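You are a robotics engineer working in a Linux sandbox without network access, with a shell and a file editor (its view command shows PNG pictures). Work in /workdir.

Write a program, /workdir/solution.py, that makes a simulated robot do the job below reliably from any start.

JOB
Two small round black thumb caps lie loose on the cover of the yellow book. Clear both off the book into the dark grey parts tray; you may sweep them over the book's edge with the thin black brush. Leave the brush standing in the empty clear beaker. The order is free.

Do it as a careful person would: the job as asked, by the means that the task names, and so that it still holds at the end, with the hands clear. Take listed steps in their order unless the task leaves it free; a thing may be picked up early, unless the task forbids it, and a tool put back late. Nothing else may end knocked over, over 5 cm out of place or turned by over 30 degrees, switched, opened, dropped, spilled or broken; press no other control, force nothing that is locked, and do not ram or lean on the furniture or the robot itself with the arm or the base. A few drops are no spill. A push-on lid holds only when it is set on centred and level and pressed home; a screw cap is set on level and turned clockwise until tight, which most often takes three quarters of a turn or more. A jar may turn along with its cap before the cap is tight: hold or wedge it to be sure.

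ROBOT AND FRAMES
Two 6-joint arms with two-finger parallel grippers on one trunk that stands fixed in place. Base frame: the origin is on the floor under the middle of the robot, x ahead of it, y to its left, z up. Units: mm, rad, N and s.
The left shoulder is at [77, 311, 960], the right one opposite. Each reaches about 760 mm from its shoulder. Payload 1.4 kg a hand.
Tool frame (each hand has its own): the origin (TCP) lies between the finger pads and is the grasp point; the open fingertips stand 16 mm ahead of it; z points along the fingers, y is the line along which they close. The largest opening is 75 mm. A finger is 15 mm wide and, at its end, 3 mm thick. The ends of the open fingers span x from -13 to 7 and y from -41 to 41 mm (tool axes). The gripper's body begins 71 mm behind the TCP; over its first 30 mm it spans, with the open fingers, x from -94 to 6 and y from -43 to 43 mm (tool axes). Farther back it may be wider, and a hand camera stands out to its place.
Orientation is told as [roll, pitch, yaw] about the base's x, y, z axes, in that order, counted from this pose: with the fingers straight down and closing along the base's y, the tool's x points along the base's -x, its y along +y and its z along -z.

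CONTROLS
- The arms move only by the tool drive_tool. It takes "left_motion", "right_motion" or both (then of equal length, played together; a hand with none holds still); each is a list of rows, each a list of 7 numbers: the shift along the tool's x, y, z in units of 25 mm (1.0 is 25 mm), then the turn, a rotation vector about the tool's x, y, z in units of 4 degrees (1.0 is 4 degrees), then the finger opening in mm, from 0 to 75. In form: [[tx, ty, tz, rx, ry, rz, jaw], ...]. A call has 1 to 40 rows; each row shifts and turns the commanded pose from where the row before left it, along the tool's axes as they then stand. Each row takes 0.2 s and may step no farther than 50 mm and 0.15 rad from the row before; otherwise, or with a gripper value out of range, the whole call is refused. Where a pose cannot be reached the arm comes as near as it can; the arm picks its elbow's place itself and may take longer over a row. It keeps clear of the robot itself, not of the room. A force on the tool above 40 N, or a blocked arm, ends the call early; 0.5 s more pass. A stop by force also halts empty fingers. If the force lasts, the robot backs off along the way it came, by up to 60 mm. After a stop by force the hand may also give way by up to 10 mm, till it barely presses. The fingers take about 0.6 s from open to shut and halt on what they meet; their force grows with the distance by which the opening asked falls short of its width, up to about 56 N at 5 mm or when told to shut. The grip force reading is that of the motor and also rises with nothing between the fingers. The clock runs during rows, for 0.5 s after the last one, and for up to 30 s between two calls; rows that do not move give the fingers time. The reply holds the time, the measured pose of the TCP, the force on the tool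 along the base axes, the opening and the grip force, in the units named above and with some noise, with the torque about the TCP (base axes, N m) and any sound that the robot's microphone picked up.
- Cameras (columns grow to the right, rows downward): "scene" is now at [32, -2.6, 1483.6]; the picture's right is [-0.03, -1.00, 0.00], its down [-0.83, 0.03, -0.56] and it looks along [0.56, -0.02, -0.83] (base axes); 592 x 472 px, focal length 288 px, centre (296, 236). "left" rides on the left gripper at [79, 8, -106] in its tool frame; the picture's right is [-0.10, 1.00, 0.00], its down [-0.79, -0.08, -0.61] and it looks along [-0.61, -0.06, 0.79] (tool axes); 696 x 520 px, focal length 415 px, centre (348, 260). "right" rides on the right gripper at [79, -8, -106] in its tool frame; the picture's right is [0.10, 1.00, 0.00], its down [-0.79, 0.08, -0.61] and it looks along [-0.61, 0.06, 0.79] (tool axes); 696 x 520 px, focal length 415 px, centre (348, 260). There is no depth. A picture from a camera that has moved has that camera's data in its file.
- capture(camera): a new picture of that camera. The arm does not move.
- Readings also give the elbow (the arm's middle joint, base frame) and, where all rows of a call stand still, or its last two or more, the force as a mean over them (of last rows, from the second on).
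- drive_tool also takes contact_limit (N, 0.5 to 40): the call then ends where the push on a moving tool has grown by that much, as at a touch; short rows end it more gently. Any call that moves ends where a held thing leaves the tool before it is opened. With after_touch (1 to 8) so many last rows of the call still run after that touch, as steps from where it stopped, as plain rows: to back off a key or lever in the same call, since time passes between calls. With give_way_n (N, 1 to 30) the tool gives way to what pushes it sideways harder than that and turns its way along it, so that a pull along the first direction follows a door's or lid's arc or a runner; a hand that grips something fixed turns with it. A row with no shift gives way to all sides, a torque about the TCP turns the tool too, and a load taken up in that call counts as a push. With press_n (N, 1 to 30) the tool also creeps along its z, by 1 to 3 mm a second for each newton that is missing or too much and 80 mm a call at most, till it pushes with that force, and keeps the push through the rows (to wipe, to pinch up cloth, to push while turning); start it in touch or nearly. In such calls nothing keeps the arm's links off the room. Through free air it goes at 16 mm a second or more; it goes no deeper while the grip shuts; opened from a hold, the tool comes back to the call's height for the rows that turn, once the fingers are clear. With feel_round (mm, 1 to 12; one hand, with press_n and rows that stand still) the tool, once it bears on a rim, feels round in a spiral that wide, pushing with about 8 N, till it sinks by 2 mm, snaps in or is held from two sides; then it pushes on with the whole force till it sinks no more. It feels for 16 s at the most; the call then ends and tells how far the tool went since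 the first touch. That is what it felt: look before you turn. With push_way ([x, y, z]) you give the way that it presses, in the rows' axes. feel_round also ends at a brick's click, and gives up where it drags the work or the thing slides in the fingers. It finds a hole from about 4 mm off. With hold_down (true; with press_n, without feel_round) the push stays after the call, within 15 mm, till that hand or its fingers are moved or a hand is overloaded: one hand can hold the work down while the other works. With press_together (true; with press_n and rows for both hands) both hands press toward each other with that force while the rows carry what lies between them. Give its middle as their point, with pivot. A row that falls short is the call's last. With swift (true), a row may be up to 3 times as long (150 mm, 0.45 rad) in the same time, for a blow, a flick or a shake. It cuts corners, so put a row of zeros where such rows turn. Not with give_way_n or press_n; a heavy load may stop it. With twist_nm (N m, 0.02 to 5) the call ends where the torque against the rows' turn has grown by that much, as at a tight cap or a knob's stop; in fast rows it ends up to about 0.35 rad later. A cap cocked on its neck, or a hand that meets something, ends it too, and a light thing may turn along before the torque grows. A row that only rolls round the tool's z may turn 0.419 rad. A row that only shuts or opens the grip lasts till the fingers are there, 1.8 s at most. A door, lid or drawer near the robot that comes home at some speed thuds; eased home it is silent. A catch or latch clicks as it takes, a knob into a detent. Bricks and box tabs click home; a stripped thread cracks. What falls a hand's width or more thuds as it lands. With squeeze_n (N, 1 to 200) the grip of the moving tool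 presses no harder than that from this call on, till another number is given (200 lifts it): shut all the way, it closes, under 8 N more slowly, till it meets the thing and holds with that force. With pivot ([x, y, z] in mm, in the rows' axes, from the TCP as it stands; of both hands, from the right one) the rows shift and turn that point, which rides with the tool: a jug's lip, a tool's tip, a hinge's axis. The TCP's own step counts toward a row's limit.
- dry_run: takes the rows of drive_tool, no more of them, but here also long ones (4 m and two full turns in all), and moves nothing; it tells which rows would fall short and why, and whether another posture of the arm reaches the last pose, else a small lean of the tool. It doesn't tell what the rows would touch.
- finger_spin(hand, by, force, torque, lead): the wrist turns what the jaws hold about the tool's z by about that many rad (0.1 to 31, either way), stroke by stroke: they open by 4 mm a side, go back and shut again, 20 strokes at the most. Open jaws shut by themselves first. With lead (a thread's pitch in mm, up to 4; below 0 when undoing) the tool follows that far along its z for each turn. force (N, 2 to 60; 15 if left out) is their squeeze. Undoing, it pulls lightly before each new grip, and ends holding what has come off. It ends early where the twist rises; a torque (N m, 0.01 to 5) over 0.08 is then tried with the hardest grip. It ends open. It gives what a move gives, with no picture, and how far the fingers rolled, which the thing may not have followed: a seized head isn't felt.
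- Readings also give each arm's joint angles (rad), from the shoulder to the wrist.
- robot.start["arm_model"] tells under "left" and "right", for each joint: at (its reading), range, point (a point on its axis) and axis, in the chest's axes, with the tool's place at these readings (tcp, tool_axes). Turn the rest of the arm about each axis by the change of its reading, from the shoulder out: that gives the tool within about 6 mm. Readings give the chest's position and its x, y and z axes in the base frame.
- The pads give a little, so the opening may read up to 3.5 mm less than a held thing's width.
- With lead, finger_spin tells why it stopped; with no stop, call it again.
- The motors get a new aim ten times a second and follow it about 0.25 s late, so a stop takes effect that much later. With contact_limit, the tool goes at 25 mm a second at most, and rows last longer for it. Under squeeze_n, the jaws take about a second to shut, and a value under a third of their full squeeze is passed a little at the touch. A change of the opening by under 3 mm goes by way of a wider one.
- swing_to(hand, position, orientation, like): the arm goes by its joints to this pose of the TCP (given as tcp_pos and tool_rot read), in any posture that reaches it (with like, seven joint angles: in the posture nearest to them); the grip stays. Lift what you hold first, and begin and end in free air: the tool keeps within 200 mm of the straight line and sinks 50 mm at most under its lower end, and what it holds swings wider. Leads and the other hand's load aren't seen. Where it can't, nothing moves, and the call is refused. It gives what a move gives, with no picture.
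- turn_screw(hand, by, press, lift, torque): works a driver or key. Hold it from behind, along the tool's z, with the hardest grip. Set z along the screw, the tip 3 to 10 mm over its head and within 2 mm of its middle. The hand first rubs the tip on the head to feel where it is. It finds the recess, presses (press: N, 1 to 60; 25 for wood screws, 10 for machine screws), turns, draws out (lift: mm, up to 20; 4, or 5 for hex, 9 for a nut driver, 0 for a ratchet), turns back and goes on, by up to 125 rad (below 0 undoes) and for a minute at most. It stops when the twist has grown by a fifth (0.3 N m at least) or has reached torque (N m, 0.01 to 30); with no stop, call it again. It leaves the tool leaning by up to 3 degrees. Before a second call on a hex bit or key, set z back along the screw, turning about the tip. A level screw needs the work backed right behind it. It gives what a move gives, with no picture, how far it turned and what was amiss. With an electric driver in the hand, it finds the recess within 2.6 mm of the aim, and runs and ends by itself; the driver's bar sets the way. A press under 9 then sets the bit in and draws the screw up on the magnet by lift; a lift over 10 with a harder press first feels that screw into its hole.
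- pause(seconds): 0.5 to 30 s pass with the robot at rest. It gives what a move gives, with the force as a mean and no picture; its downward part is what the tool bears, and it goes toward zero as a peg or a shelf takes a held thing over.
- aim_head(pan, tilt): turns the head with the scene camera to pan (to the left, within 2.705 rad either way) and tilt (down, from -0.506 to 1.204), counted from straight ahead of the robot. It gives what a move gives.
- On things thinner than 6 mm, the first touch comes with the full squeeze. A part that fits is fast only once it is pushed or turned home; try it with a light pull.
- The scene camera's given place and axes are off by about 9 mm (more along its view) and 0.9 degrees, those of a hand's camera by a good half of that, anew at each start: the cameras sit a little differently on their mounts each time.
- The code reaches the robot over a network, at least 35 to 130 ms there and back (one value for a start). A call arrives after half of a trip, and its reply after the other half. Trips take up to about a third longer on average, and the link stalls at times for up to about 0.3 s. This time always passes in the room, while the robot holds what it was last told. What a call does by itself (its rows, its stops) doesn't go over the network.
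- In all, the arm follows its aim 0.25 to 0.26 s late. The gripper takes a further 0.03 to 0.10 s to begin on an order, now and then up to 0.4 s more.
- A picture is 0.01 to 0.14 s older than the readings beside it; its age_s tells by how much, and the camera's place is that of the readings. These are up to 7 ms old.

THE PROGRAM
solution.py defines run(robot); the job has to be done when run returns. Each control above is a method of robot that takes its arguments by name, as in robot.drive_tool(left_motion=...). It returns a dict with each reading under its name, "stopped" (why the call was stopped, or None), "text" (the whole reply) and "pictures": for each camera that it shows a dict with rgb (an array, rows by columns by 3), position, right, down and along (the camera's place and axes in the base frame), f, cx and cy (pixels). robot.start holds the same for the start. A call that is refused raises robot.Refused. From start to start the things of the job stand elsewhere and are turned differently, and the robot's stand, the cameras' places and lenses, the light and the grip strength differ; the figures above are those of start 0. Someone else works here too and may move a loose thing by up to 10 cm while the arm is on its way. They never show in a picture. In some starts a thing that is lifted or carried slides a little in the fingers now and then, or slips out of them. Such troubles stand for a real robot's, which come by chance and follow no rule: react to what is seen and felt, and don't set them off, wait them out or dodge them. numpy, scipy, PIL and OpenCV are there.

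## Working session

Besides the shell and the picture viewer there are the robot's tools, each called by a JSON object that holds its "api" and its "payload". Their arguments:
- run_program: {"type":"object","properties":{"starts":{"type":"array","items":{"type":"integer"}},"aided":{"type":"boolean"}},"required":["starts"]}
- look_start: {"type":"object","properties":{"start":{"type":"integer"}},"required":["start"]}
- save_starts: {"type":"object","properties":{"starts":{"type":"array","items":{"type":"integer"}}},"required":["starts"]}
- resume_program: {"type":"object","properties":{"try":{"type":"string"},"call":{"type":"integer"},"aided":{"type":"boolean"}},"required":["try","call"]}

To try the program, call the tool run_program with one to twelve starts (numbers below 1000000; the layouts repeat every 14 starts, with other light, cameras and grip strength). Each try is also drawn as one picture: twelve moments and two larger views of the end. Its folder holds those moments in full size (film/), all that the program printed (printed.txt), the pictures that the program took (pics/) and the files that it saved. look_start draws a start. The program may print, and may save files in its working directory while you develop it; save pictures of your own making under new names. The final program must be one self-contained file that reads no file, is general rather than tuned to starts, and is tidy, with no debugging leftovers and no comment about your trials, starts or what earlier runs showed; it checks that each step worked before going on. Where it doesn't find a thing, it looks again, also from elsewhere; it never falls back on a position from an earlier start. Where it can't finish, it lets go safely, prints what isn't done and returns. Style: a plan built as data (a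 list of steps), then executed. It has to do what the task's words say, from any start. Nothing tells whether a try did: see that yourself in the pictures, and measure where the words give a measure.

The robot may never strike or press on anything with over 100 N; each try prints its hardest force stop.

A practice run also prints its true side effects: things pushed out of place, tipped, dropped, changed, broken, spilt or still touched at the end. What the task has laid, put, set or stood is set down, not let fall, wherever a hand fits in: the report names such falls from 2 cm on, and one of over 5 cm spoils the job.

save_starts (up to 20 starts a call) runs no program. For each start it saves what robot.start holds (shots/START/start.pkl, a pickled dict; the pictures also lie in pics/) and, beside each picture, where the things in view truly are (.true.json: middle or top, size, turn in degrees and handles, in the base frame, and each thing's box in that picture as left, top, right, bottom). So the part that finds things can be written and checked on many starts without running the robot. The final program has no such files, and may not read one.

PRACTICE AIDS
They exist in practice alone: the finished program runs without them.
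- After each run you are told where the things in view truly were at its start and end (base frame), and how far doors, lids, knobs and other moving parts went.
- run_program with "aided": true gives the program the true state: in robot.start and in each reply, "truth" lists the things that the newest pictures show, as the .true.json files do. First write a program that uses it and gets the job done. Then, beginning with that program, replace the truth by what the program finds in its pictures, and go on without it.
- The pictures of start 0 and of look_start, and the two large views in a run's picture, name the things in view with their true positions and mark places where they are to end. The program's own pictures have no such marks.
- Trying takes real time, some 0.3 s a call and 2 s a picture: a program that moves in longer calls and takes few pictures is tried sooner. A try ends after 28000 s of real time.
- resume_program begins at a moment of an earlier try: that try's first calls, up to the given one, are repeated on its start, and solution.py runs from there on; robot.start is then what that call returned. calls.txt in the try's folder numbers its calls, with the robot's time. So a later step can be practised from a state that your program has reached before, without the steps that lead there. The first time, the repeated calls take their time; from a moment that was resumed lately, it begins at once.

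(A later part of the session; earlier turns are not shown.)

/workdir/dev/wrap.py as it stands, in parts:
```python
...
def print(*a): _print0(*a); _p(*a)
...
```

View /workdir/runs/033_start508/film.png

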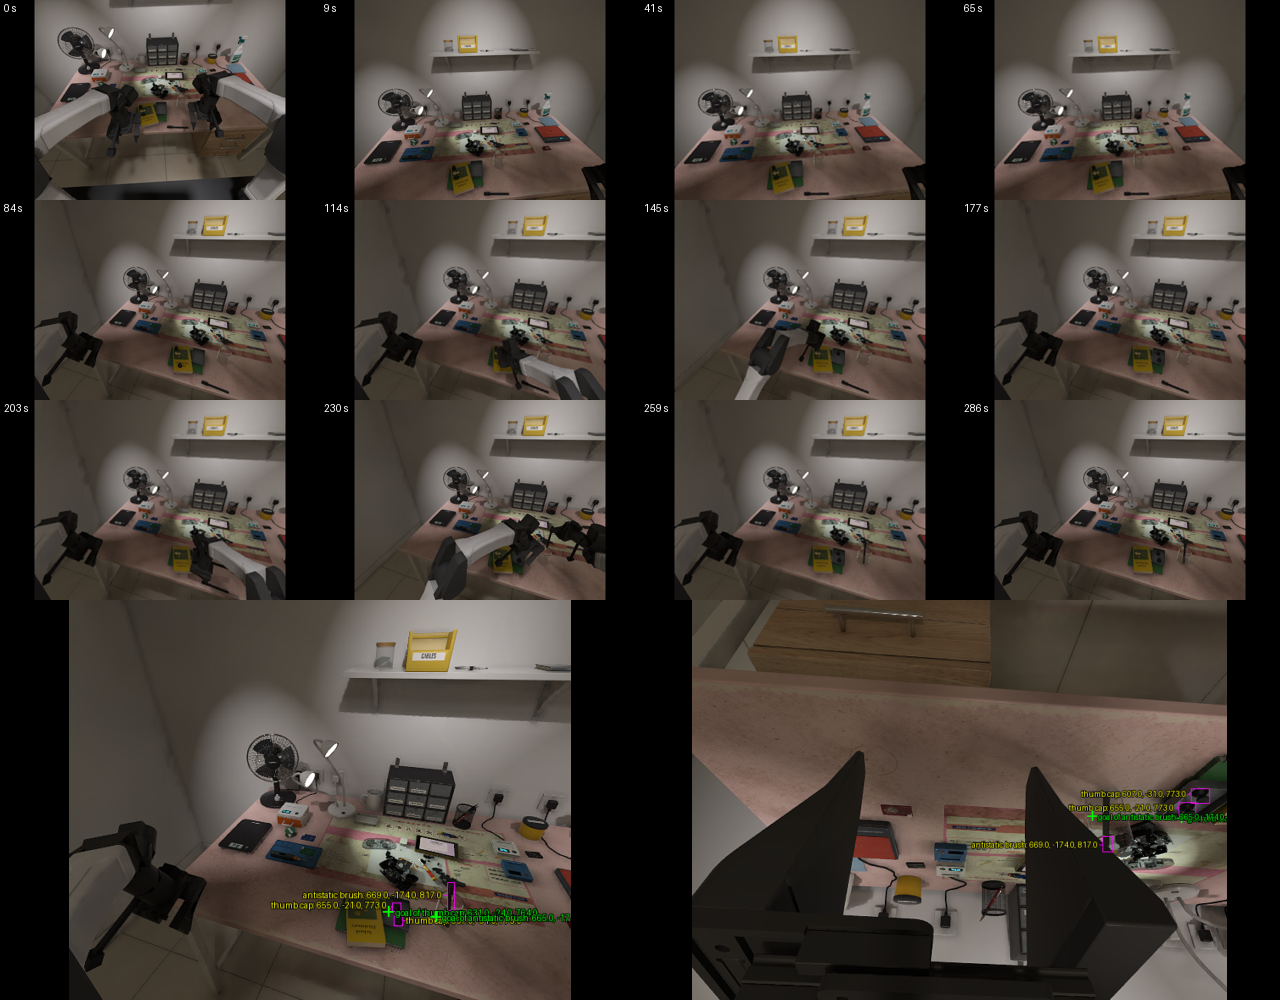

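{"api": "run_program", "payload": {"starts": [516,517,518,519,520,521,522,523,524,525,530,531]}}

```text
start 516: the program ran to its end; ended at 249 s after 98 calls; force stops 0; side effects: none; picture: runs/034_start516/film.png
truly, at the start (base frame, mm): thumb cap middle [533.0, 43.0, 794.0], turned -114.0 degrees; grey parts tray top [630.0, -24.0, 764.0], turned 0.0 degrees; thumb cap middle [648.0, 121.0, 794.0], turned 118.0 degrees; antistatic brush middle [549.0, -309.0, 758.0], turned -116.0 degrees; beaker top [591.0, -158.0, 754.0], turned 110.0 degrees; lab beaker middle [592.0, -160.0, 797.0], turned 110.0 degrees; paperback middle [584.0, 74.0, 774.0], turned 170.0 degrees; notebook middle [600.0, 50.0, 756.0], turned 0.0 degrees; parts tray middle [630.0, -24.0, 771.0], turned 0.0 degrees
truly, at the end (base frame, mm): thumb cap middle [646.0, -19.0, 773.0], turned -123.0 degrees; grey parts tray top [630.0, -24.0, 764.0], turned 0.0 degrees; thumb cap middle [611.0, -26.0, 773.0], turned 115.0 degrees; antistatic brush middle [574.0, -172.0, 816.0], turned -122.0 degrees; beaker top [591.0, -158.0, 754.0], turned 110.0 degrees
truly, parts that move: thumb stick turns from 0 (shut) to 20 (open) degrees: -0 at the start, -0 to -0 on the way, -0 at the end; ribbon cable turns from 0 (shut) to 50 (open) degrees: 0.1 at the start, 0.1 to 0.1 on the way, 0.1 at the end; ribbon loop turns from 0 (shut) to 50 (open) degrees: -0 at the start, -0 to -0 on the way, -0 at the end; tweezer leg turns from 0 (shut) to 4 (open) degrees: -0 at the start, -0 to -0 on the way, -0 at the end; flex contact pad turns from 0 (shut) to 50 (open) degrees: 1.5 at the start, 1.5 to 1.5 on the way, 1.5 at the end; thumb stick turns from 0 (shut) to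 20 (open) degrees: -0 at the start, -0 to -0 on the way, -0 at the end; thumb stick turns from 0 (shut) to 20 (open) degrees: -0 at the start, -0 to -0 on the way, -0 at the end; flex tail turns from 0 (shut) to 50 (open) degrees: -0 at the start, -0 to -0 on the way, -0 at the end
Done: cameras calibrated
Done: head camera in line with the hands
Done: both thumb caps in the tray
Done: brush standing in the beaker
Done: hands clear

start 517: the program ran to its end; ended at 239 s after 103 calls; force stops 0; side effects: none; picture: runs/034_start517/film.png
truly, at the start (base frame, mm): thumb cap middle [593.0, 113.0, 794.0], turned -168.0 degrees; grey parts tray top [630.0, 26.0, 764.0], turned 0.0 degrees; thumb cap middle [640.0, 130.0, 794.0], turned -29.0 degrees; antistatic brush middle [578.0, -74.0, 758.0], turned -167.0 degrees; lab beaker middle [614.0, -278.0, 797.0], turned -130.0 degrees; parts tray middle [630.0, 26.0, 771.0], turned 0.0 degrees; paperback middle [584.0, 124.0, 774.0], turned 171.0 degrees; notebook middle [600.0, 100.0, 756.0], turned 0.0 degrees
truly, at the end (base frame, mm): thumb cap middle [645.0, 21.0, 773.0], turned -145.0 degrees; grey parts tray top [630.0, 26.0, 764.0], turned 0.0 degrees; thumb cap middle [609.0, 26.0, 773.0], turned -39.0 degrees; antistatic brush middle [603.0, -296.0, 815.0], turned -118.0 degrees; beaker top [613.0, -279.0, 754.0], turned -129.0 degrees; lab beaker middle [614.0, -278.0, 797.0], turned -129.0 degrees
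truly, parts that move: tweezer leg turns from 0 (shut) to 4 (open) degrees: -0 at the start, -0 to -0 on the way, -0 at the end; ribbon cable turns from 0 (shut) to 50 (open) degrees: 0.1 at the start, 0.1 to 0.1 on the way, 0.1 at the end; ribbon loop turns from 0 (shut) to 50 (open) degrees: -0 at the start, -0 to -0 on the way, -0 at the end; flex contact pad turns from 0 (shut) to 50 (open) degrees: 1.5 at the start, 1.5 to 1.5 on the way, 1.5 at the end; swivel cap turns from 0 (shut) to 360 (open) degrees: -0 at the start, -0 to -0 on the way, -0 at the end; thumb stick turns from 0 (shut) to 20 (open) degrees: -0 at the start, -0 to -0 on the way, -0 at the end; thumb stick turns from 0 (shut) to 20 (open) degrees: -0 at the start, -0 to -0 on the way, -0 at the end; thumb stick turns from 0 (shut) to 20 (open) degrees: -0 at the start, -0 to -0 on the way, -0 at the end
Done: cameras calibrated
Done: head camera in line with the hands
Done: both thumb caps in the tray
Done: brush standing in the beaker
Done: hands clear

start 518: the program ran to its end; ended at 239 s after 99 calls; force stops 0; side effects: none; picture: runs/034_start518/film.png
truly, at the start (base frame, mm): thumb cap middle [630.0, 139.0, 794.0], turned -145.0 degrees; grey parts tray top [680.0, 27.0, 764.0], turned 0.0 degrees; thumb cap middle [689.0, 104.0, 794.0], turned 140.0 degrees; antistatic brush middle [534.0, -116.0, 758.0], turned -63.0 degrees; beaker top [710.0, -121.0, 754.0], turned -128.0 degrees; paperback middle [634.0, 124.0, 774.0], turned 171.0 degrees; notebook middle [650.0, 100.0, 756.0], turned 0.0 degrees; parts tray middle [680.0, 27.0, 771.0], turned 0.0 degrees
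truly, at the end (base frame, mm): thumb cap middle [683.0, 14.0, 773.0], turned -127.0 degrees; grey parts tray top [680.0, 26.0, 764.0], turned 0.0 degrees; thumb cap middle [653.0, 33.0, 773.0], turned 153.0 degrees; antistatic brush middle [714.0, -120.0, 817.0], turned 10.0 degrees; beaker top [710.0, -121.0, 754.0], turned -128.0 degrees
truly, parts that move: tweezer leg turns from 0 (shut) to 4 (open) degrees: -0 at the start, -0 to -0 on the way, -0 at the end; swivel cap turns from 0 (shut) to 360 (open) degrees: -0 at the start, -0 to -0 on the way, -0 at the end; ribbon cable turns from 0 (shut) to 50 (open) degrees: 0.1 at the start, 0.1 to 0.1 on the way, 0.1 at the end; ribbon loop turns from 0 (shut) to 50 (open) degrees: -0 at the start, -0 to -0 on the way, -0 at the end; flex contact pad turns from 0 (shut) to 50 (open) degrees: 1.5 at the start, 1.5 to 1.5 on the way, 1.5 at the end; flex cable turns from 0 (shut) to 50 (open) degrees: -0 at the start, -0 to -0 on the way, -0 at the end; thumb stick turns from 0 (shut) to 20 (open) degrees: -0 at the start, -0 to -0 on the way, -0 at the end; thumb stick turns from 0 (shut) to 20 (open) degrees: -0 at the start, -0 to -0 on the way, -0 at the end
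Done: cameras calibrated
Done: head camera in line with the hands
Done: both thumb caps in the tray
Done: brush standing in the beaker
Done: hands clear

start 519: the program ran to its end; ended at 231 s after 93 calls; force stops 0; side effects: none; picture: runs/034_start519/film.png
truly, at the start (base frame, mm): thumb cap middle [636.0, 226.0, 794.0], turned 77.0 degrees; grey parts tray top [630.0, 76.0, 764.0], turned 0.0 degrees; thumb cap middle [585.0, 133.0, 794.0], turned 49.0 degrees; antistatic brush middle [532.0, -89.0, 758.0], turned -157.0 degrees; lab beaker middle [638.0, -256.0, 797.0], turned -98.0 degrees; parts tray middle [630.0, 76.0, 771.0], turned 0.0 degrees
truly, at the end (base frame, mm): thumb cap middle [649.0, 66.0, 773.0], turned 62.0 degrees; grey parts tray top [631.0, 76.0, 764.0], turned 0.0 degrees; thumb cap middle [609.0, 72.0, 773.0], turned 46.0 degrees; antistatic brush middle [627.0, -275.0, 815.0], turned -149.0 degrees; beaker top [638.0, -258.0, 754.0], turned -98.0 degrees
truly, parts that move: thumb stick turns from 0 (shut) to 20 (open) degrees: -0 at the start, -0 to -0 on the way, -0 at the end; ribbon cable turns from 0 (shut) to 50 (open) degrees: 0.1 at the start, 0.1 to 0.1 on the way, 0.1 at the end; tweezer leg turns from 0 (shut) to 4 (open) degrees: -0 at the start, -0 to -0 on the way, -0 at the end; ribbon loop turns from 0 (shut) to 50 (open) degrees: -0 at the start, -0 to -0 on the way, -0 at the end; thumb stick turns from 0 (shut) to 20 (open) degrees: -0 at the start, -0 to -0 on the way, -0 at the end; thumb stick turns from 0 (shut) to 20 (open) degrees: -0 at the start, -0 to -0 on the way, -0 at the end; flex contact pad turns from 0 (shut) to 50 (open) degrees: 1.5 at the start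, 1.5 to 1.5 on the way, 1.5 at the end; flex tail turns from 0 (shut) to 50 (open) degrees: -0 at the start, -0 to -0 on the way, -0 at the end
Done: cameras calibrated
Done: head camera in line with the hands
Done: both thumb caps in the tray
Done: brush standing in the beaker
Done: hands clear

start 520: the program ran to its end; ended at 263 s after 105 calls; force stops 0; side effects: none; picture: runs/034_start520/film.png
truly, at the start (base frame, mm): thumb cap middle [622.0, 102.0, 794.0], turned 179.0 degrees; grey parts tray top [680.0, 27.0, 764.0], turned 0.0 degrees; thumb cap middle [593.0, 148.0, 794.0], turned -34.0 degrees; antistatic brush middle [671.0, -112.0, 758.0], turned 174.0 degrees; beaker top [618.0, -259.0, 754.0], turned -179.0 degrees; paperback middle [634.0, 124.0, 774.0], turned 170.0 degrees; lab beaker middle [620.0, -259.0, 797.0], turned -179.0 degrees; notebook middle [650.0, 100.0, 756.0], turned 0.0 degrees; parts tray middle [680.0, 27.0, 771.0], turned 0.0 degrees
truly, at the end (base frame, mm): thumb cap middle [647.0, 43.0, 773.0], turned -155.0 degrees; grey parts tray top [680.0, 26.0, 764.0], turned 0.0 degrees; thumb cap middle [672.0, 20.0, 773.0], turned -24.0 degrees; antistatic brush middle [607.0, -275.0, 815.0], turned -122.0 degrees; beaker top [618.0, -259.0, 754.0], turned -179.0 degrees; lab beaker middle [620.0, -259.0, 797.0], turned -179.0 degrees
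truly, parts that move: thumb stick turns from 0 (shut) to 20 (open) degrees: -0 at the start, -0 to -0 on the way, -0 at the end; ribbon cable turns from 0 (shut) to 50 (open) degrees: 0.1 at the start, 0.1 to 0.1 on the way, 0.1 at the end; tweezer leg turns from 0 (shut) to 4 (open) degrees: -0 at the start, -0 to -0 on the way, -0 at the end; ribbon loop turns from 0 (shut) to 50 (open) degrees: -0 at the start, -0 to -0 on the way, -0 at the end; thumb stick turns from 0 (shut) to 20 (open) degrees: -0 at the start, -0 to -0 on the way, -0 at the end; thumb stick turns from 0 (shut) to 20 (open) degrees: -0 at the start, -0 to -0 on the way, -0 at the end; flex contact pad turns from 0 (shut) to 50 (open) degrees: 1.5 at the start, 1.5 to 1.5 on the way, 1.5 at the end; swivel cap turns from 0 (shut) to 360 (open) degrees: -0 at the start, -0 to -0 on the way, -0 at the end
Done: cameras calibrated
Done: head camera in line with the hands
Done: both thumb caps in the tray
Done: brush standing in the beaker
Done: hands clear

start 521: the program ran to its end; ended at 262 s after 114 calls; force stops 0; side effects: none; picture: runs/034_start521/film.png
truly, at the start (base frame, mm): thumb cap middle [601.0, 156.0, 794.0], turned 17.0 degrees; grey parts tray top [630.0, 26.0, 764.0], turned 0.0 degrees; thumb cap middle [646.0, 124.0, 794.0], turned -85.0 degrees; antistatic brush middle [517.0, -214.0, 758.0], turned 140.0 degrees; beaker top [667.0, -104.0, 754.0], turned -87.0 degrees; lab beaker middle [667.0, -102.0, 797.0], turned -87.0 degrees; parts tray middle [630.0, 26.0, 771.0], turned 0.0 degrees; paperback middle [584.0, 124.0, 774.0], turned 169.0 degrees; notebook middle [600.0, 100.0, 756.0], turned 0.0 degrees
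truly, at the end (base frame, mm): thumb cap middle [607.0, 36.0, 773.0], turned 6.0 degrees; grey parts tray top [630.0, 26.0, 764.0], turned 0.0 degrees; thumb cap middle [640.0, 12.0, 773.0], turned -65.0 degrees; antistatic brush middle [654.0, -116.0, 818.0], turned -162.0 degrees; beaker top [667.0, -104.0, 754.0], turned -87.0 degrees
truly, parts that move: thumb stick turns from 0 (shut) to 20 (open) degrees: -0 at the start, -0 to -0 on the way, -0 at the end; tweezer leg turns from 0 (shut) to 4 (open) degrees: -0 at the start, -0 to -0 on the way, -0 at the end; swivel cap turns from 0 (shut) to 360 (open) degrees: -0 at the start, -0 to -0 on the way, -0 at the end; thumb stick turns from 0 (shut) to 20 (open) degrees: -0 at the start, -0 to -0 on the way, -0 at the end; thumb stick turns from 0 (shut) to 20 (open) degrees: -0 at the start, -0 to -0 on the way, -0 at the end; ribbon loop turns from 0 (shut) to 50 (open) degrees: -0 at the start, -0 to -0 on the way, -0 at the end; flex contact pad turns from 0 (shut) to 50 (open) degrees: 1.5 at the start, 1.5 to 1.5 on the way, 1.5 at the end; ribbon cable turns from 0 (shut) to 50 (open) degrees: 0.1 at the start, 0.1 to 0.1 on the way, 0.1 at the end
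Setback on the way to 'both thumb caps in the tray': the cap is not where it was
Done: cameras calibrated
Done: head camera in line with the hands
Done: both thumb caps in the tray
Done: brush standing in the beaker
Done: hands clear

start 522: the program ran to its end; ended at 250 s after 102 calls; force stops 0; side effects: none; picture: runs/034_start522/film.png
truly, at the start (base frame, mm): thumb cap middle [573.0, 99.0, 794.0], turned 46.0 degrees; grey parts tray top [630.0, -24.0, 764.0], turned 0.0 degrees; thumb cap middle [636.0, 122.0, 794.0], turned 41.0 degrees; antistatic brush middle [479.0, -120.0, 758.0], turned 84.0 degrees; beaker top [665.0, -174.0, 754.0], turned -12.0 degrees; paperback middle [584.0, 74.0, 774.0], turned 167.0 degrees; parts tray middle [630.0, -24.0, 771.0], turned 0.0 degrees; lab beaker middle [663.0, -174.0, 797.0], turned -12.0 degrees; notebook middle [600.0, 50.0, 756.0], turned 0.0 degrees
truly, at the end (base frame, mm): thumb cap middle [658.0, -24.0, 773.0], turned 34.0 degrees; grey parts tray top [632.0, -23.0, 764.0], turned 0.0 degrees; thumb cap middle [608.0, -31.0, 773.0], turned 39.0 degrees; antistatic brush middle [676.0, -172.0, 820.0], turned -14.0 degrees; beaker top [665.0, -174.0, 754.0], turned -12.0 degrees
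truly, parts that move: thumb stick turns from 0 (shut) to 20 (open) degrees: -0 at the start, -0 to -0 on the way, -0 at the end; ribbon cable turns from 0 (shut) to 50 (open) degrees: 0.1 at the start, 0.1 to 0.1 on the way, 0.1 at the end; ribbon loop turns from 0 (shut) to 50 (open) degrees: -0 at the start, -0 to -0 on the way, -0 at the end; thumb stick turns from 0 (shut) to 20 (open) degrees: -0 at the start, -0 to -0 on the way, -0 at the end; flex contact pad turns from 0 (shut) to 50 (open) degrees: 1.5 at the start, 1.5 to 1.5 on the way, 1.5 at the end; thumb stick turns from 0 (shut) to 20 (open) degrees: -0 at the start, -0 to -0 on the way, -0 at the end; tweezer leg turns from 0 (shut) to 4 (open) degrees: -0 at the start, -0 to -0 on the way, -0 at the end; flex tail turns from 0 (shut) to 50 (open) degrees: -0 at the start, -0 to -0 on the way, -0 at the end
Done: cameras calibrated
Done: head camera in line with the hands
Done: both thumb caps in the tray
Done: brush standing in the beaker
Done: hands clear

start 523: the program ran to its end; ended at 280 s after 119 calls; force stops 0; side effects: none; picture: runs/034_start523/film.png
truly, at the start (base frame, mm): thumb cap middle [514.0, 191.0, 794.0], turned -167.0 degrees; grey parts tray top [630.0, 76.0, 764.0], turned 0.0 degrees; thumb cap middle [626.0, 211.0, 794.0], turned 39.0 degrees; antistatic brush middle [598.0, -94.0, 758.0], turned -105.0 degrees; parts tray middle [630.0, 76.0, 771.0], turned 0.0 degrees; paperback middle [584.0, 174.0, 774.0], turned 168.0 degrees; notebook middle [600.0, 150.0, 756.0], turned 0.0 degrees
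truly, at the end (base frame, mm): thumb cap middle [647.0, 64.0, 773.0], turned -176.0 degrees; grey parts tray top [631.0, 76.0, 764.0], turned 0.0 degrees; thumb cap middle [610.0, 74.0, 773.0], turned 32.0 degrees; antistatic brush middle [686.0, -260.0, 815.0], turned -164.0 degrees; beaker top [704.0, -253.0, 754.0], turned 179.0 degrees
truly, parts that move: thumb stick turns from 0 (shut) to 20 (open) degrees: -0 at the start, -0 to -0 on the way, -0 at the end; ribbon cable turns from 0 (shut) to 50 (open) degrees: 0.1 at the start, 0.1 to 0.1 on the way, 0.1 at the end; tweezer leg turns from 0 (shut) to 4 (open) degrees: -0 at the start, -0 to -0 on the way, -0 at the end; ribbon loop turns from 0 (shut) to 50 (open) degrees: -0 at the start, -0 to -0 on the way, -0 at the end; thumb stick turns from 0 (shut) to 20 (open) degrees: -0 at the start, -0 to -0 on the way, -0 at the end; thumb stick turns from 0 (shut) to 20 (open) degrees: -0 at the start, -0 to -0 on the way, -0 at the end; flex contact pad turns from 0 (shut) to 50 (open) degrees: 1.5 at the start, 1.5 to 1.5 on the way, 1.5 at the end; flex tail turns from 0 (shut) to 50 (open) degrees: -0 at the start, -0 to -0 on the way, -0 at the end
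Setback on the way to 'both thumb caps in the tray': the cap is not where it was
Done: cameras calibrated
Done: head camera in line with the hands
Done: both thumb caps in the tray
Done: brush standing in the beaker
Done: hands clear

start 524: the program ran to its end; ended at 247 s after 96 calls; force stops 0; side effects: none; picture: runs/034_start524/film.png
truly, at the start (base frame, mm): thumb cap middle [573.0, 162.0, 794.0], turned 26.0 degrees; grey parts tray top [630.0, 76.0, 764.0], turned 0.0 degrees; thumb cap middle [610.0, 208.0, 794.0], turned 90.0 degrees; antistatic brush middle [506.0, -134.0, 758.0], turned -105.0 degrees; beaker top [674.0, -256.0, 754.0], turned -78.0 degrees; paperback middle [584.0, 174.0, 774.0], turned 170.0 degrees; notebook middle [600.0, 150.0, 756.0], turned 0.0 degrees; parts tray middle [630.0, 76.0, 771.0], turned 0.0 degrees; lab beaker middle [674.0, -254.0, 797.0], turned -78.0 degrees
truly, at the end (base frame, mm): thumb cap middle [656.0, 72.0, 773.0], turned 45.0 degrees; grey parts tray top [630.0, 76.0, 764.0], turned 0.0 degrees; thumb cap middle [605.0, 73.0, 773.0], turned 78.0 degrees; antistatic brush middle [659.0, -269.0, 815.0], turned -146.0 degrees; beaker top [674.0, -256.0, 754.0], turned -78.0 degrees
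truly, parts that move: thumb stick turns from 0 (shut) to 20 (open) degrees: -0 at the start, -0 to -0 on the way, -0 at the end; ribbon cable turns from 0 (shut) to 50 (open) degrees: 0.1 at the start, 0.1 to 0.1 on the way, 0.1 at the end; ribbon loop turns from 0 (shut) to 50 (open) degrees: -0 at the start, -0 to -0 on the way, -0 at the end; tweezer leg turns from 0 (shut) to 4 (open) degrees: -0 at the start, -0 to -0 on the way, -0 at the end; thumb stick turns from 0 (shut) to 20 (open) degrees: -0 at the start, -0 to -0 on the way, -0 at the end; thumb stick turns from 0 (shut) to 20 (open) degrees: -0 at the start, -0 to -0 on the way, -0 at the end; flex contact pad turns from 0 (shut) to 50 (open) degrees: 1.5 at the start, 1.5 to 1.5 on the way, 1.5 at the end; flex tail turns from 0 (shut) to 50 (open) degrees: -0 at the start, -0 to -0 on the way, -0 at the end
Done: cameras calibrated
Done: head camera in line with the hands
Done: both thumb caps in the tray
Done: brush standing in the beaker
Done: hands clear

start 525: the program ran to its end; ended at 230 s after 97 calls; force stops 0; side effects: none; picture: runs/034_start525/film.png
truly, at the start (base frame, mm): thumb cap middle [465.0, 177.0, 794.0], turned 18.0 degrees; grey parts tray top [580.0, 76.0, 764.0], turned 0.0 degrees; thumb cap middle [536.0, 144.0, 794.0], turned -75.0 degrees; antistatic brush middle [496.0, -135.0, 758.0], turned 40.0 degrees; beaker top [634.0, -50.0, 754.0], turned 74.0 degrees; lab beaker middle [633.0, -52.0, 797.0], turned 74.0 degrees; parts tray middle [580.0, 76.0, 771.0], turned 0.0 degrees; paperback middle [534.0, 174.0, 774.0], turned 172.0 degrees; notebook middle [550.0, 150.0, 756.0], turned 0.0 degrees
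truly, at the end (base frame, mm): thumb cap middle [558.0, 68.0, 773.0], turned 11.0 degrees; grey parts tray top [580.0, 76.0, 764.0], turned 0.0 degrees; thumb cap middle [599.0, 68.0, 773.0], turned -82.0 degrees; antistatic brush middle [628.0, -29.0, 815.0], turned 70.0 degrees; beaker top [634.0, -50.0, 754.0], turned 74.0 degrees; paperback middle [534.0, 174.0, 774.0], turned 171.0 degrees
truly, parts that move: thumb stick turns from 0 (shut) to 20 (open) degrees: -0 at the start, -0 to -0 on the way, -0 at the end; tweezer leg turns from 0 (shut) to 4 (open) degrees: -0 at the start, -0 to -0 on the way, -0 at the end; flex contact pad turns from 0 (shut) to 50 (open) degrees: 1.5 at the start, 1.5 to 1.5 on the way, 1.5 at the end; thumb stick turns from 0 (shut) to 20 (open) degrees: -0 at the start, -0 to -0 on the way, -0 at the end; thumb stick turns from 0 (shut) to 20 (open) degrees: -0 at the start, -0 to -0 on the way, -0 at the end; ribbon cable turns from 0 (shut) to 50 (open) degrees: 0.1 at the start, 0.1 to 0.1 on the way, 0.1 at the end; ribbon loop turns from 0 (shut) to 50 (open) degrees: -0 at the start, -0 to -0 on the way, -0 at the end; swivel cap turns from 0 (shut) to 360 (open) degrees: -0 at the start, -0 to -0 on the way, -0 at the end
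Done: cameras calibrated
Done: head camera in line with the hands
Done: both thumb caps in the tray
Done: brush standing in the beaker
Done: hands clear

start 530: the program ran to its end; ended at 262 s after 103 calls; force stops 0; side effects: none; picture: runs/034_start530/film.png
truly, at the start (base frame, mm): thumb cap middle [533.0, 43.0, 794.0], turned -114.0 degrees; grey parts tray top [630.0, -24.0, 764.0], turned 0.0 degrees; thumb cap middle [648.0, 121.0, 794.0], turned 118.0 degrees; antistatic brush middle [549.0, -309.0, 758.0], turned -116.0 degrees; beaker top [591.0, -158.0, 754.0], turned 110.0 degrees; lab beaker middle [592.0, -160.0, 797.0], turned 110.0 degrees; parts tray middle [630.0, -24.0, 771.0], turned 0.0 degrees; paperback middle [584.0, 74.0, 774.0], turned 170.0 degrees; notebook middle [600.0, 50.0, 756.0], turned 0.0 degrees
truly, at the end (base frame, mm): thumb cap middle [652.0, -18.0, 773.0], turned -123.0 degrees; grey parts tray top [631.0, -23.0, 764.0], turned 0.0 degrees; thumb cap middle [608.0, -27.0, 773.0], turned 115.0 degrees; antistatic brush middle [586.0, -177.0, 815.0], turned -119.0 degrees; beaker top [591.0, -158.0, 754.0], turned 110.0 degrees
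truly, parts that move: thumb stick turns from 0 (shut) to 20 (open) degrees: -0 at the start, -0 to -0 on the way, -0 at the end; ribbon cable turns from 0 (shut) to 50 (open) degrees: 0.1 at the start, 0.1 to 0.1 on the way, 0.1 at the end; ribbon loop turns from 0 (shut) to 50 (open) degrees: -0 at the start, -0 to -0 on the way, -0 at the end; tweezer leg turns from 0 (shut) to 4 (open) degrees: -0 at the start, -0 to -0 on the way, -0 at the end; thumb stick turns from 0 (shut) to 20 (open) degrees: -0 at the start, -0 to -0 on the way, -0 at the end; thumb stick turns from 0 (shut) to 20 (open) degrees: -0 at the start, -0 to -0 on the way, -0 at the end; flex contact pad turns from 0 (shut) to 50 (open) degrees: 1.5 at the start, 1.5 to 1.5 on the way, 1.5 at the end; flex tail turns from 0 (shut) to 50 (open) degrees: -0 at the start, -0 to -0 on the way, -0 at the end
Done: cameras calibrated
Done: head camera in line with the hands
Done: both thumb caps in the tray
Done: brush standing in the beaker
Done: hands clear

start 531: the program ran to its end; ended at 290 s after 117 calls; force stops 0; side effects: none; picture: runs/034_start531/film.png
truly, at the start (base frame, mm): thumb cap middle [593.0, 113.0, 794.0], turned -168.0 degrees; grey parts tray top [630.0, 27.0, 764.0], turned 0.0 degrees; thumb cap middle [640.0, 130.0, 794.0], turned -29.0 degrees; antistatic brush middle [578.0, -74.0, 758.0], turned -167.0 degrees; lab beaker middle [614.0, -278.0, 797.0], turned -129.0 degrees; parts tray middle [630.0, 27.0, 771.0], turned 0.0 degrees; paperback middle [584.0, 124.0, 774.0], turned 171.0 degrees; notebook middle [600.0, 100.0, 756.0], turned 0.0 degrees
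truly, at the end (base frame, mm): thumb cap middle [633.0, 20.0, 773.0], turned -175.0 degrees; grey parts tray top [631.0, 26.0, 764.0], turned 0.0 degrees; thumb cap middle [600.0, 35.0, 773.0], turned -20.0 degrees; antistatic brush middle [598.0, -291.0, 815.0], turned -144.0 degrees; beaker top [613.0, -279.0, 754.0], turned -129.0 degrees; lab beaker middle [614.0, -278.0, 797.0], turned -129.0 degrees
truly, parts that move: thumb stick turns from 0 (shut) to 20 (open) degrees: -0 at the start, -0 to -0 on the way, -0 at the end; tweezer leg turns from 0 (shut) to 4 (open) degrees: -0 at the start, -0 to -0 on the way, -0 at the end; thumb stick turns from 0 (shut) to 20 (open) degrees: -0 at the start, -0 to -0 on the way, -0 at the end; ribbon loop turns from 0 (shut) to 50 (open) degrees: -0 at the start, -0 to -0 on the way, -0 at the end; flex contact pad turns from 0 (shut) to 50 (open) degrees: 1.5 at the start, 1.5 to 1.5 on the way, 1.5 at the end; ribbon cable turns from 0 (shut) to 50 (open) degrees: 0.1 at the start, 0.1 to 0.1 on the way, 0.1 at the end; flex tail turns from 0 (shut) to 50 (open) degrees: -0 at the start, -0 to -0 on the way, -0 at the end; thumb stick turns from 0 (shut) to 20 (open) degrees: -0 at the start, -0 to -0 on the way, -0 at the end
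Setback on the way to 'both thumb caps in the tray': the cap is not where it was
Done: cameras calibrated
Done: head camera in line with the hands
Done: both thumb caps in the tray
Done: brush standing in the beaker
Done: hands clear
```

```bash
cd /workdir && md5sum solution.py runs/034_start531/solution.py runs/033_start504/solution.py; grep -n -i -E "truth|open\(|pickle|imwrite|trial|debug|TODO|sleep" solution.py; grep -n "print(" solution.py; python3 - <<'E'
import ast,re
s=open('/workdir/solution.py').read(); t=ast.parse(s)
names=[n.name for n in ast.walk(t) if isinstance(n,(ast.FunctionDef,ast.ClassDef)) and not n.name.startswith('__')]
names+=[x.id for n in t.body if isinstance(n,ast.Assign) for g in n.targets for x in ast.walk(g) if isinstance(x,ast.Name)]
names+=[a.asname or a.name for n in t.body if isinstance(n,(ast.Import,ast.ImportFrom)) for a in n.names]
print('unused',[n for n in set(names) if len(re.findall(r'\b'+n+r'\b',s))<2])
import glob,cv2,json,numpy as np
B={0:(710,-121),1:(638,-258),2:(618,-259),3:(667,-104),4:(665,-174),5:(704,-253),6:(674,-256),7:(634,-50),8:(577,-128),12:(591,-158),13:(613,-279)}
T={0:(680,26),1:(630,76),2:(680,26),3:(630,26),4:(630,-24),5:(630,76),6:(630,76),7:(580,76),8:(580,76),12:(630,-24),13:(630,26)}
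def crop(f,p,mm):
    c=json.load(open(f[:-3]+'json')); d=np.array(p)-c['position']; z=d@c['along']
    u=np.array([d@c['right'],d@c['down']])/z*c['f']+[c['cx'],c['cy']]; k=75/(mm/z*c['f'])
    im=cv2.warpAffine(cv2.imread(f),np.array([[k,0,75-k*u[0]],[0,k,75-k*u[1]]]),(150,150))[::-1,::-1]
    return (np.clip(im/max(np.percentile(im,98),1),0,1)**.7*255).astype(np.uint8),np.linalg.norm(u-[348,330])
tiles=[]
for d in sorted(glob.glob('/workdir/runs/034_*'))[1:]+['/workdir/runs/033_start512']:
    n=int(d.split('start')[1]); fs=sorted(glob.glob(d+'/pics/*.png')); last=max(i for i,f in enumerate(fs) if 'scene' in f); fs=fs[last+1:]
    im=np.hstack([crop(fs[0],(*B[n%14],815),105)[0],crop(fs[-1],(*T[n%14],770),85)[0]]).copy()
    cv2.putText(im,str(n),(2,12),0,.45,(0,255,0)); tiles.append(im)
cv2.imwrite('/workdir/final_views.png',np.vstack([np.hstack(tiles[i:i+4]) for i in (0,4,8)]))
E
grep -c "cap is not where" runs/03[34]_*/printed.txt | grep -v ":0"; grep -h Setback runs/03[34]_*/printed.txt | sort | uniq -c
```

```text
b99a475254687b97fb0a471795c734d9  solution.py
b99a475254687b97fb0a471795c734d9  runs/034_start531/solution.py
b99a475254687b97fb0a471795c734d9  runs/033_start504/solution.py
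1339:                print(f"While drawing back: {setback}")
1564:            print(f"Setback on the way to '{step.goal}': {setback}")
1573:        print(f"{'Done' if done else 'NOT done'}: {goal}")
unused ['run']
runs/033_start504/printed.txt:1
runs/033_start508/printed.txt:1
runs/033_start511/printed.txt:1
runs/033_start514/printed.txt:1
runs/034_start521/printed.txt:1
runs/034_start523/printed.txt:1
runs/034_start531/printed.txt:1
      7 Setback on the way to 'both thumb caps in the tray': the cap is not where it was
      1 Setback on the way to 'brush standing in the beaker': stopped in row 17 (right hand): the held thing left the tool; the commanded pose is now the measured one
```

View /workdir/final_views.png

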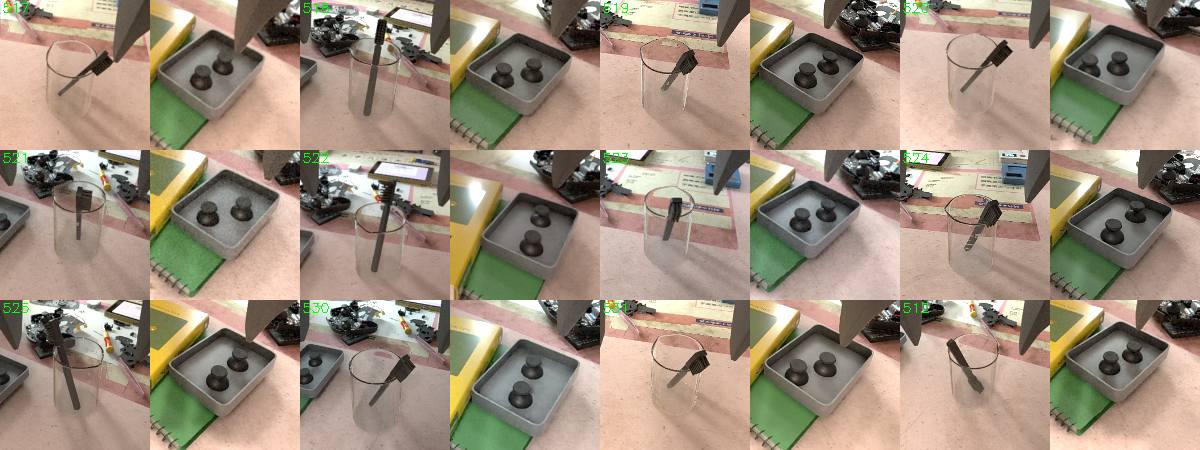

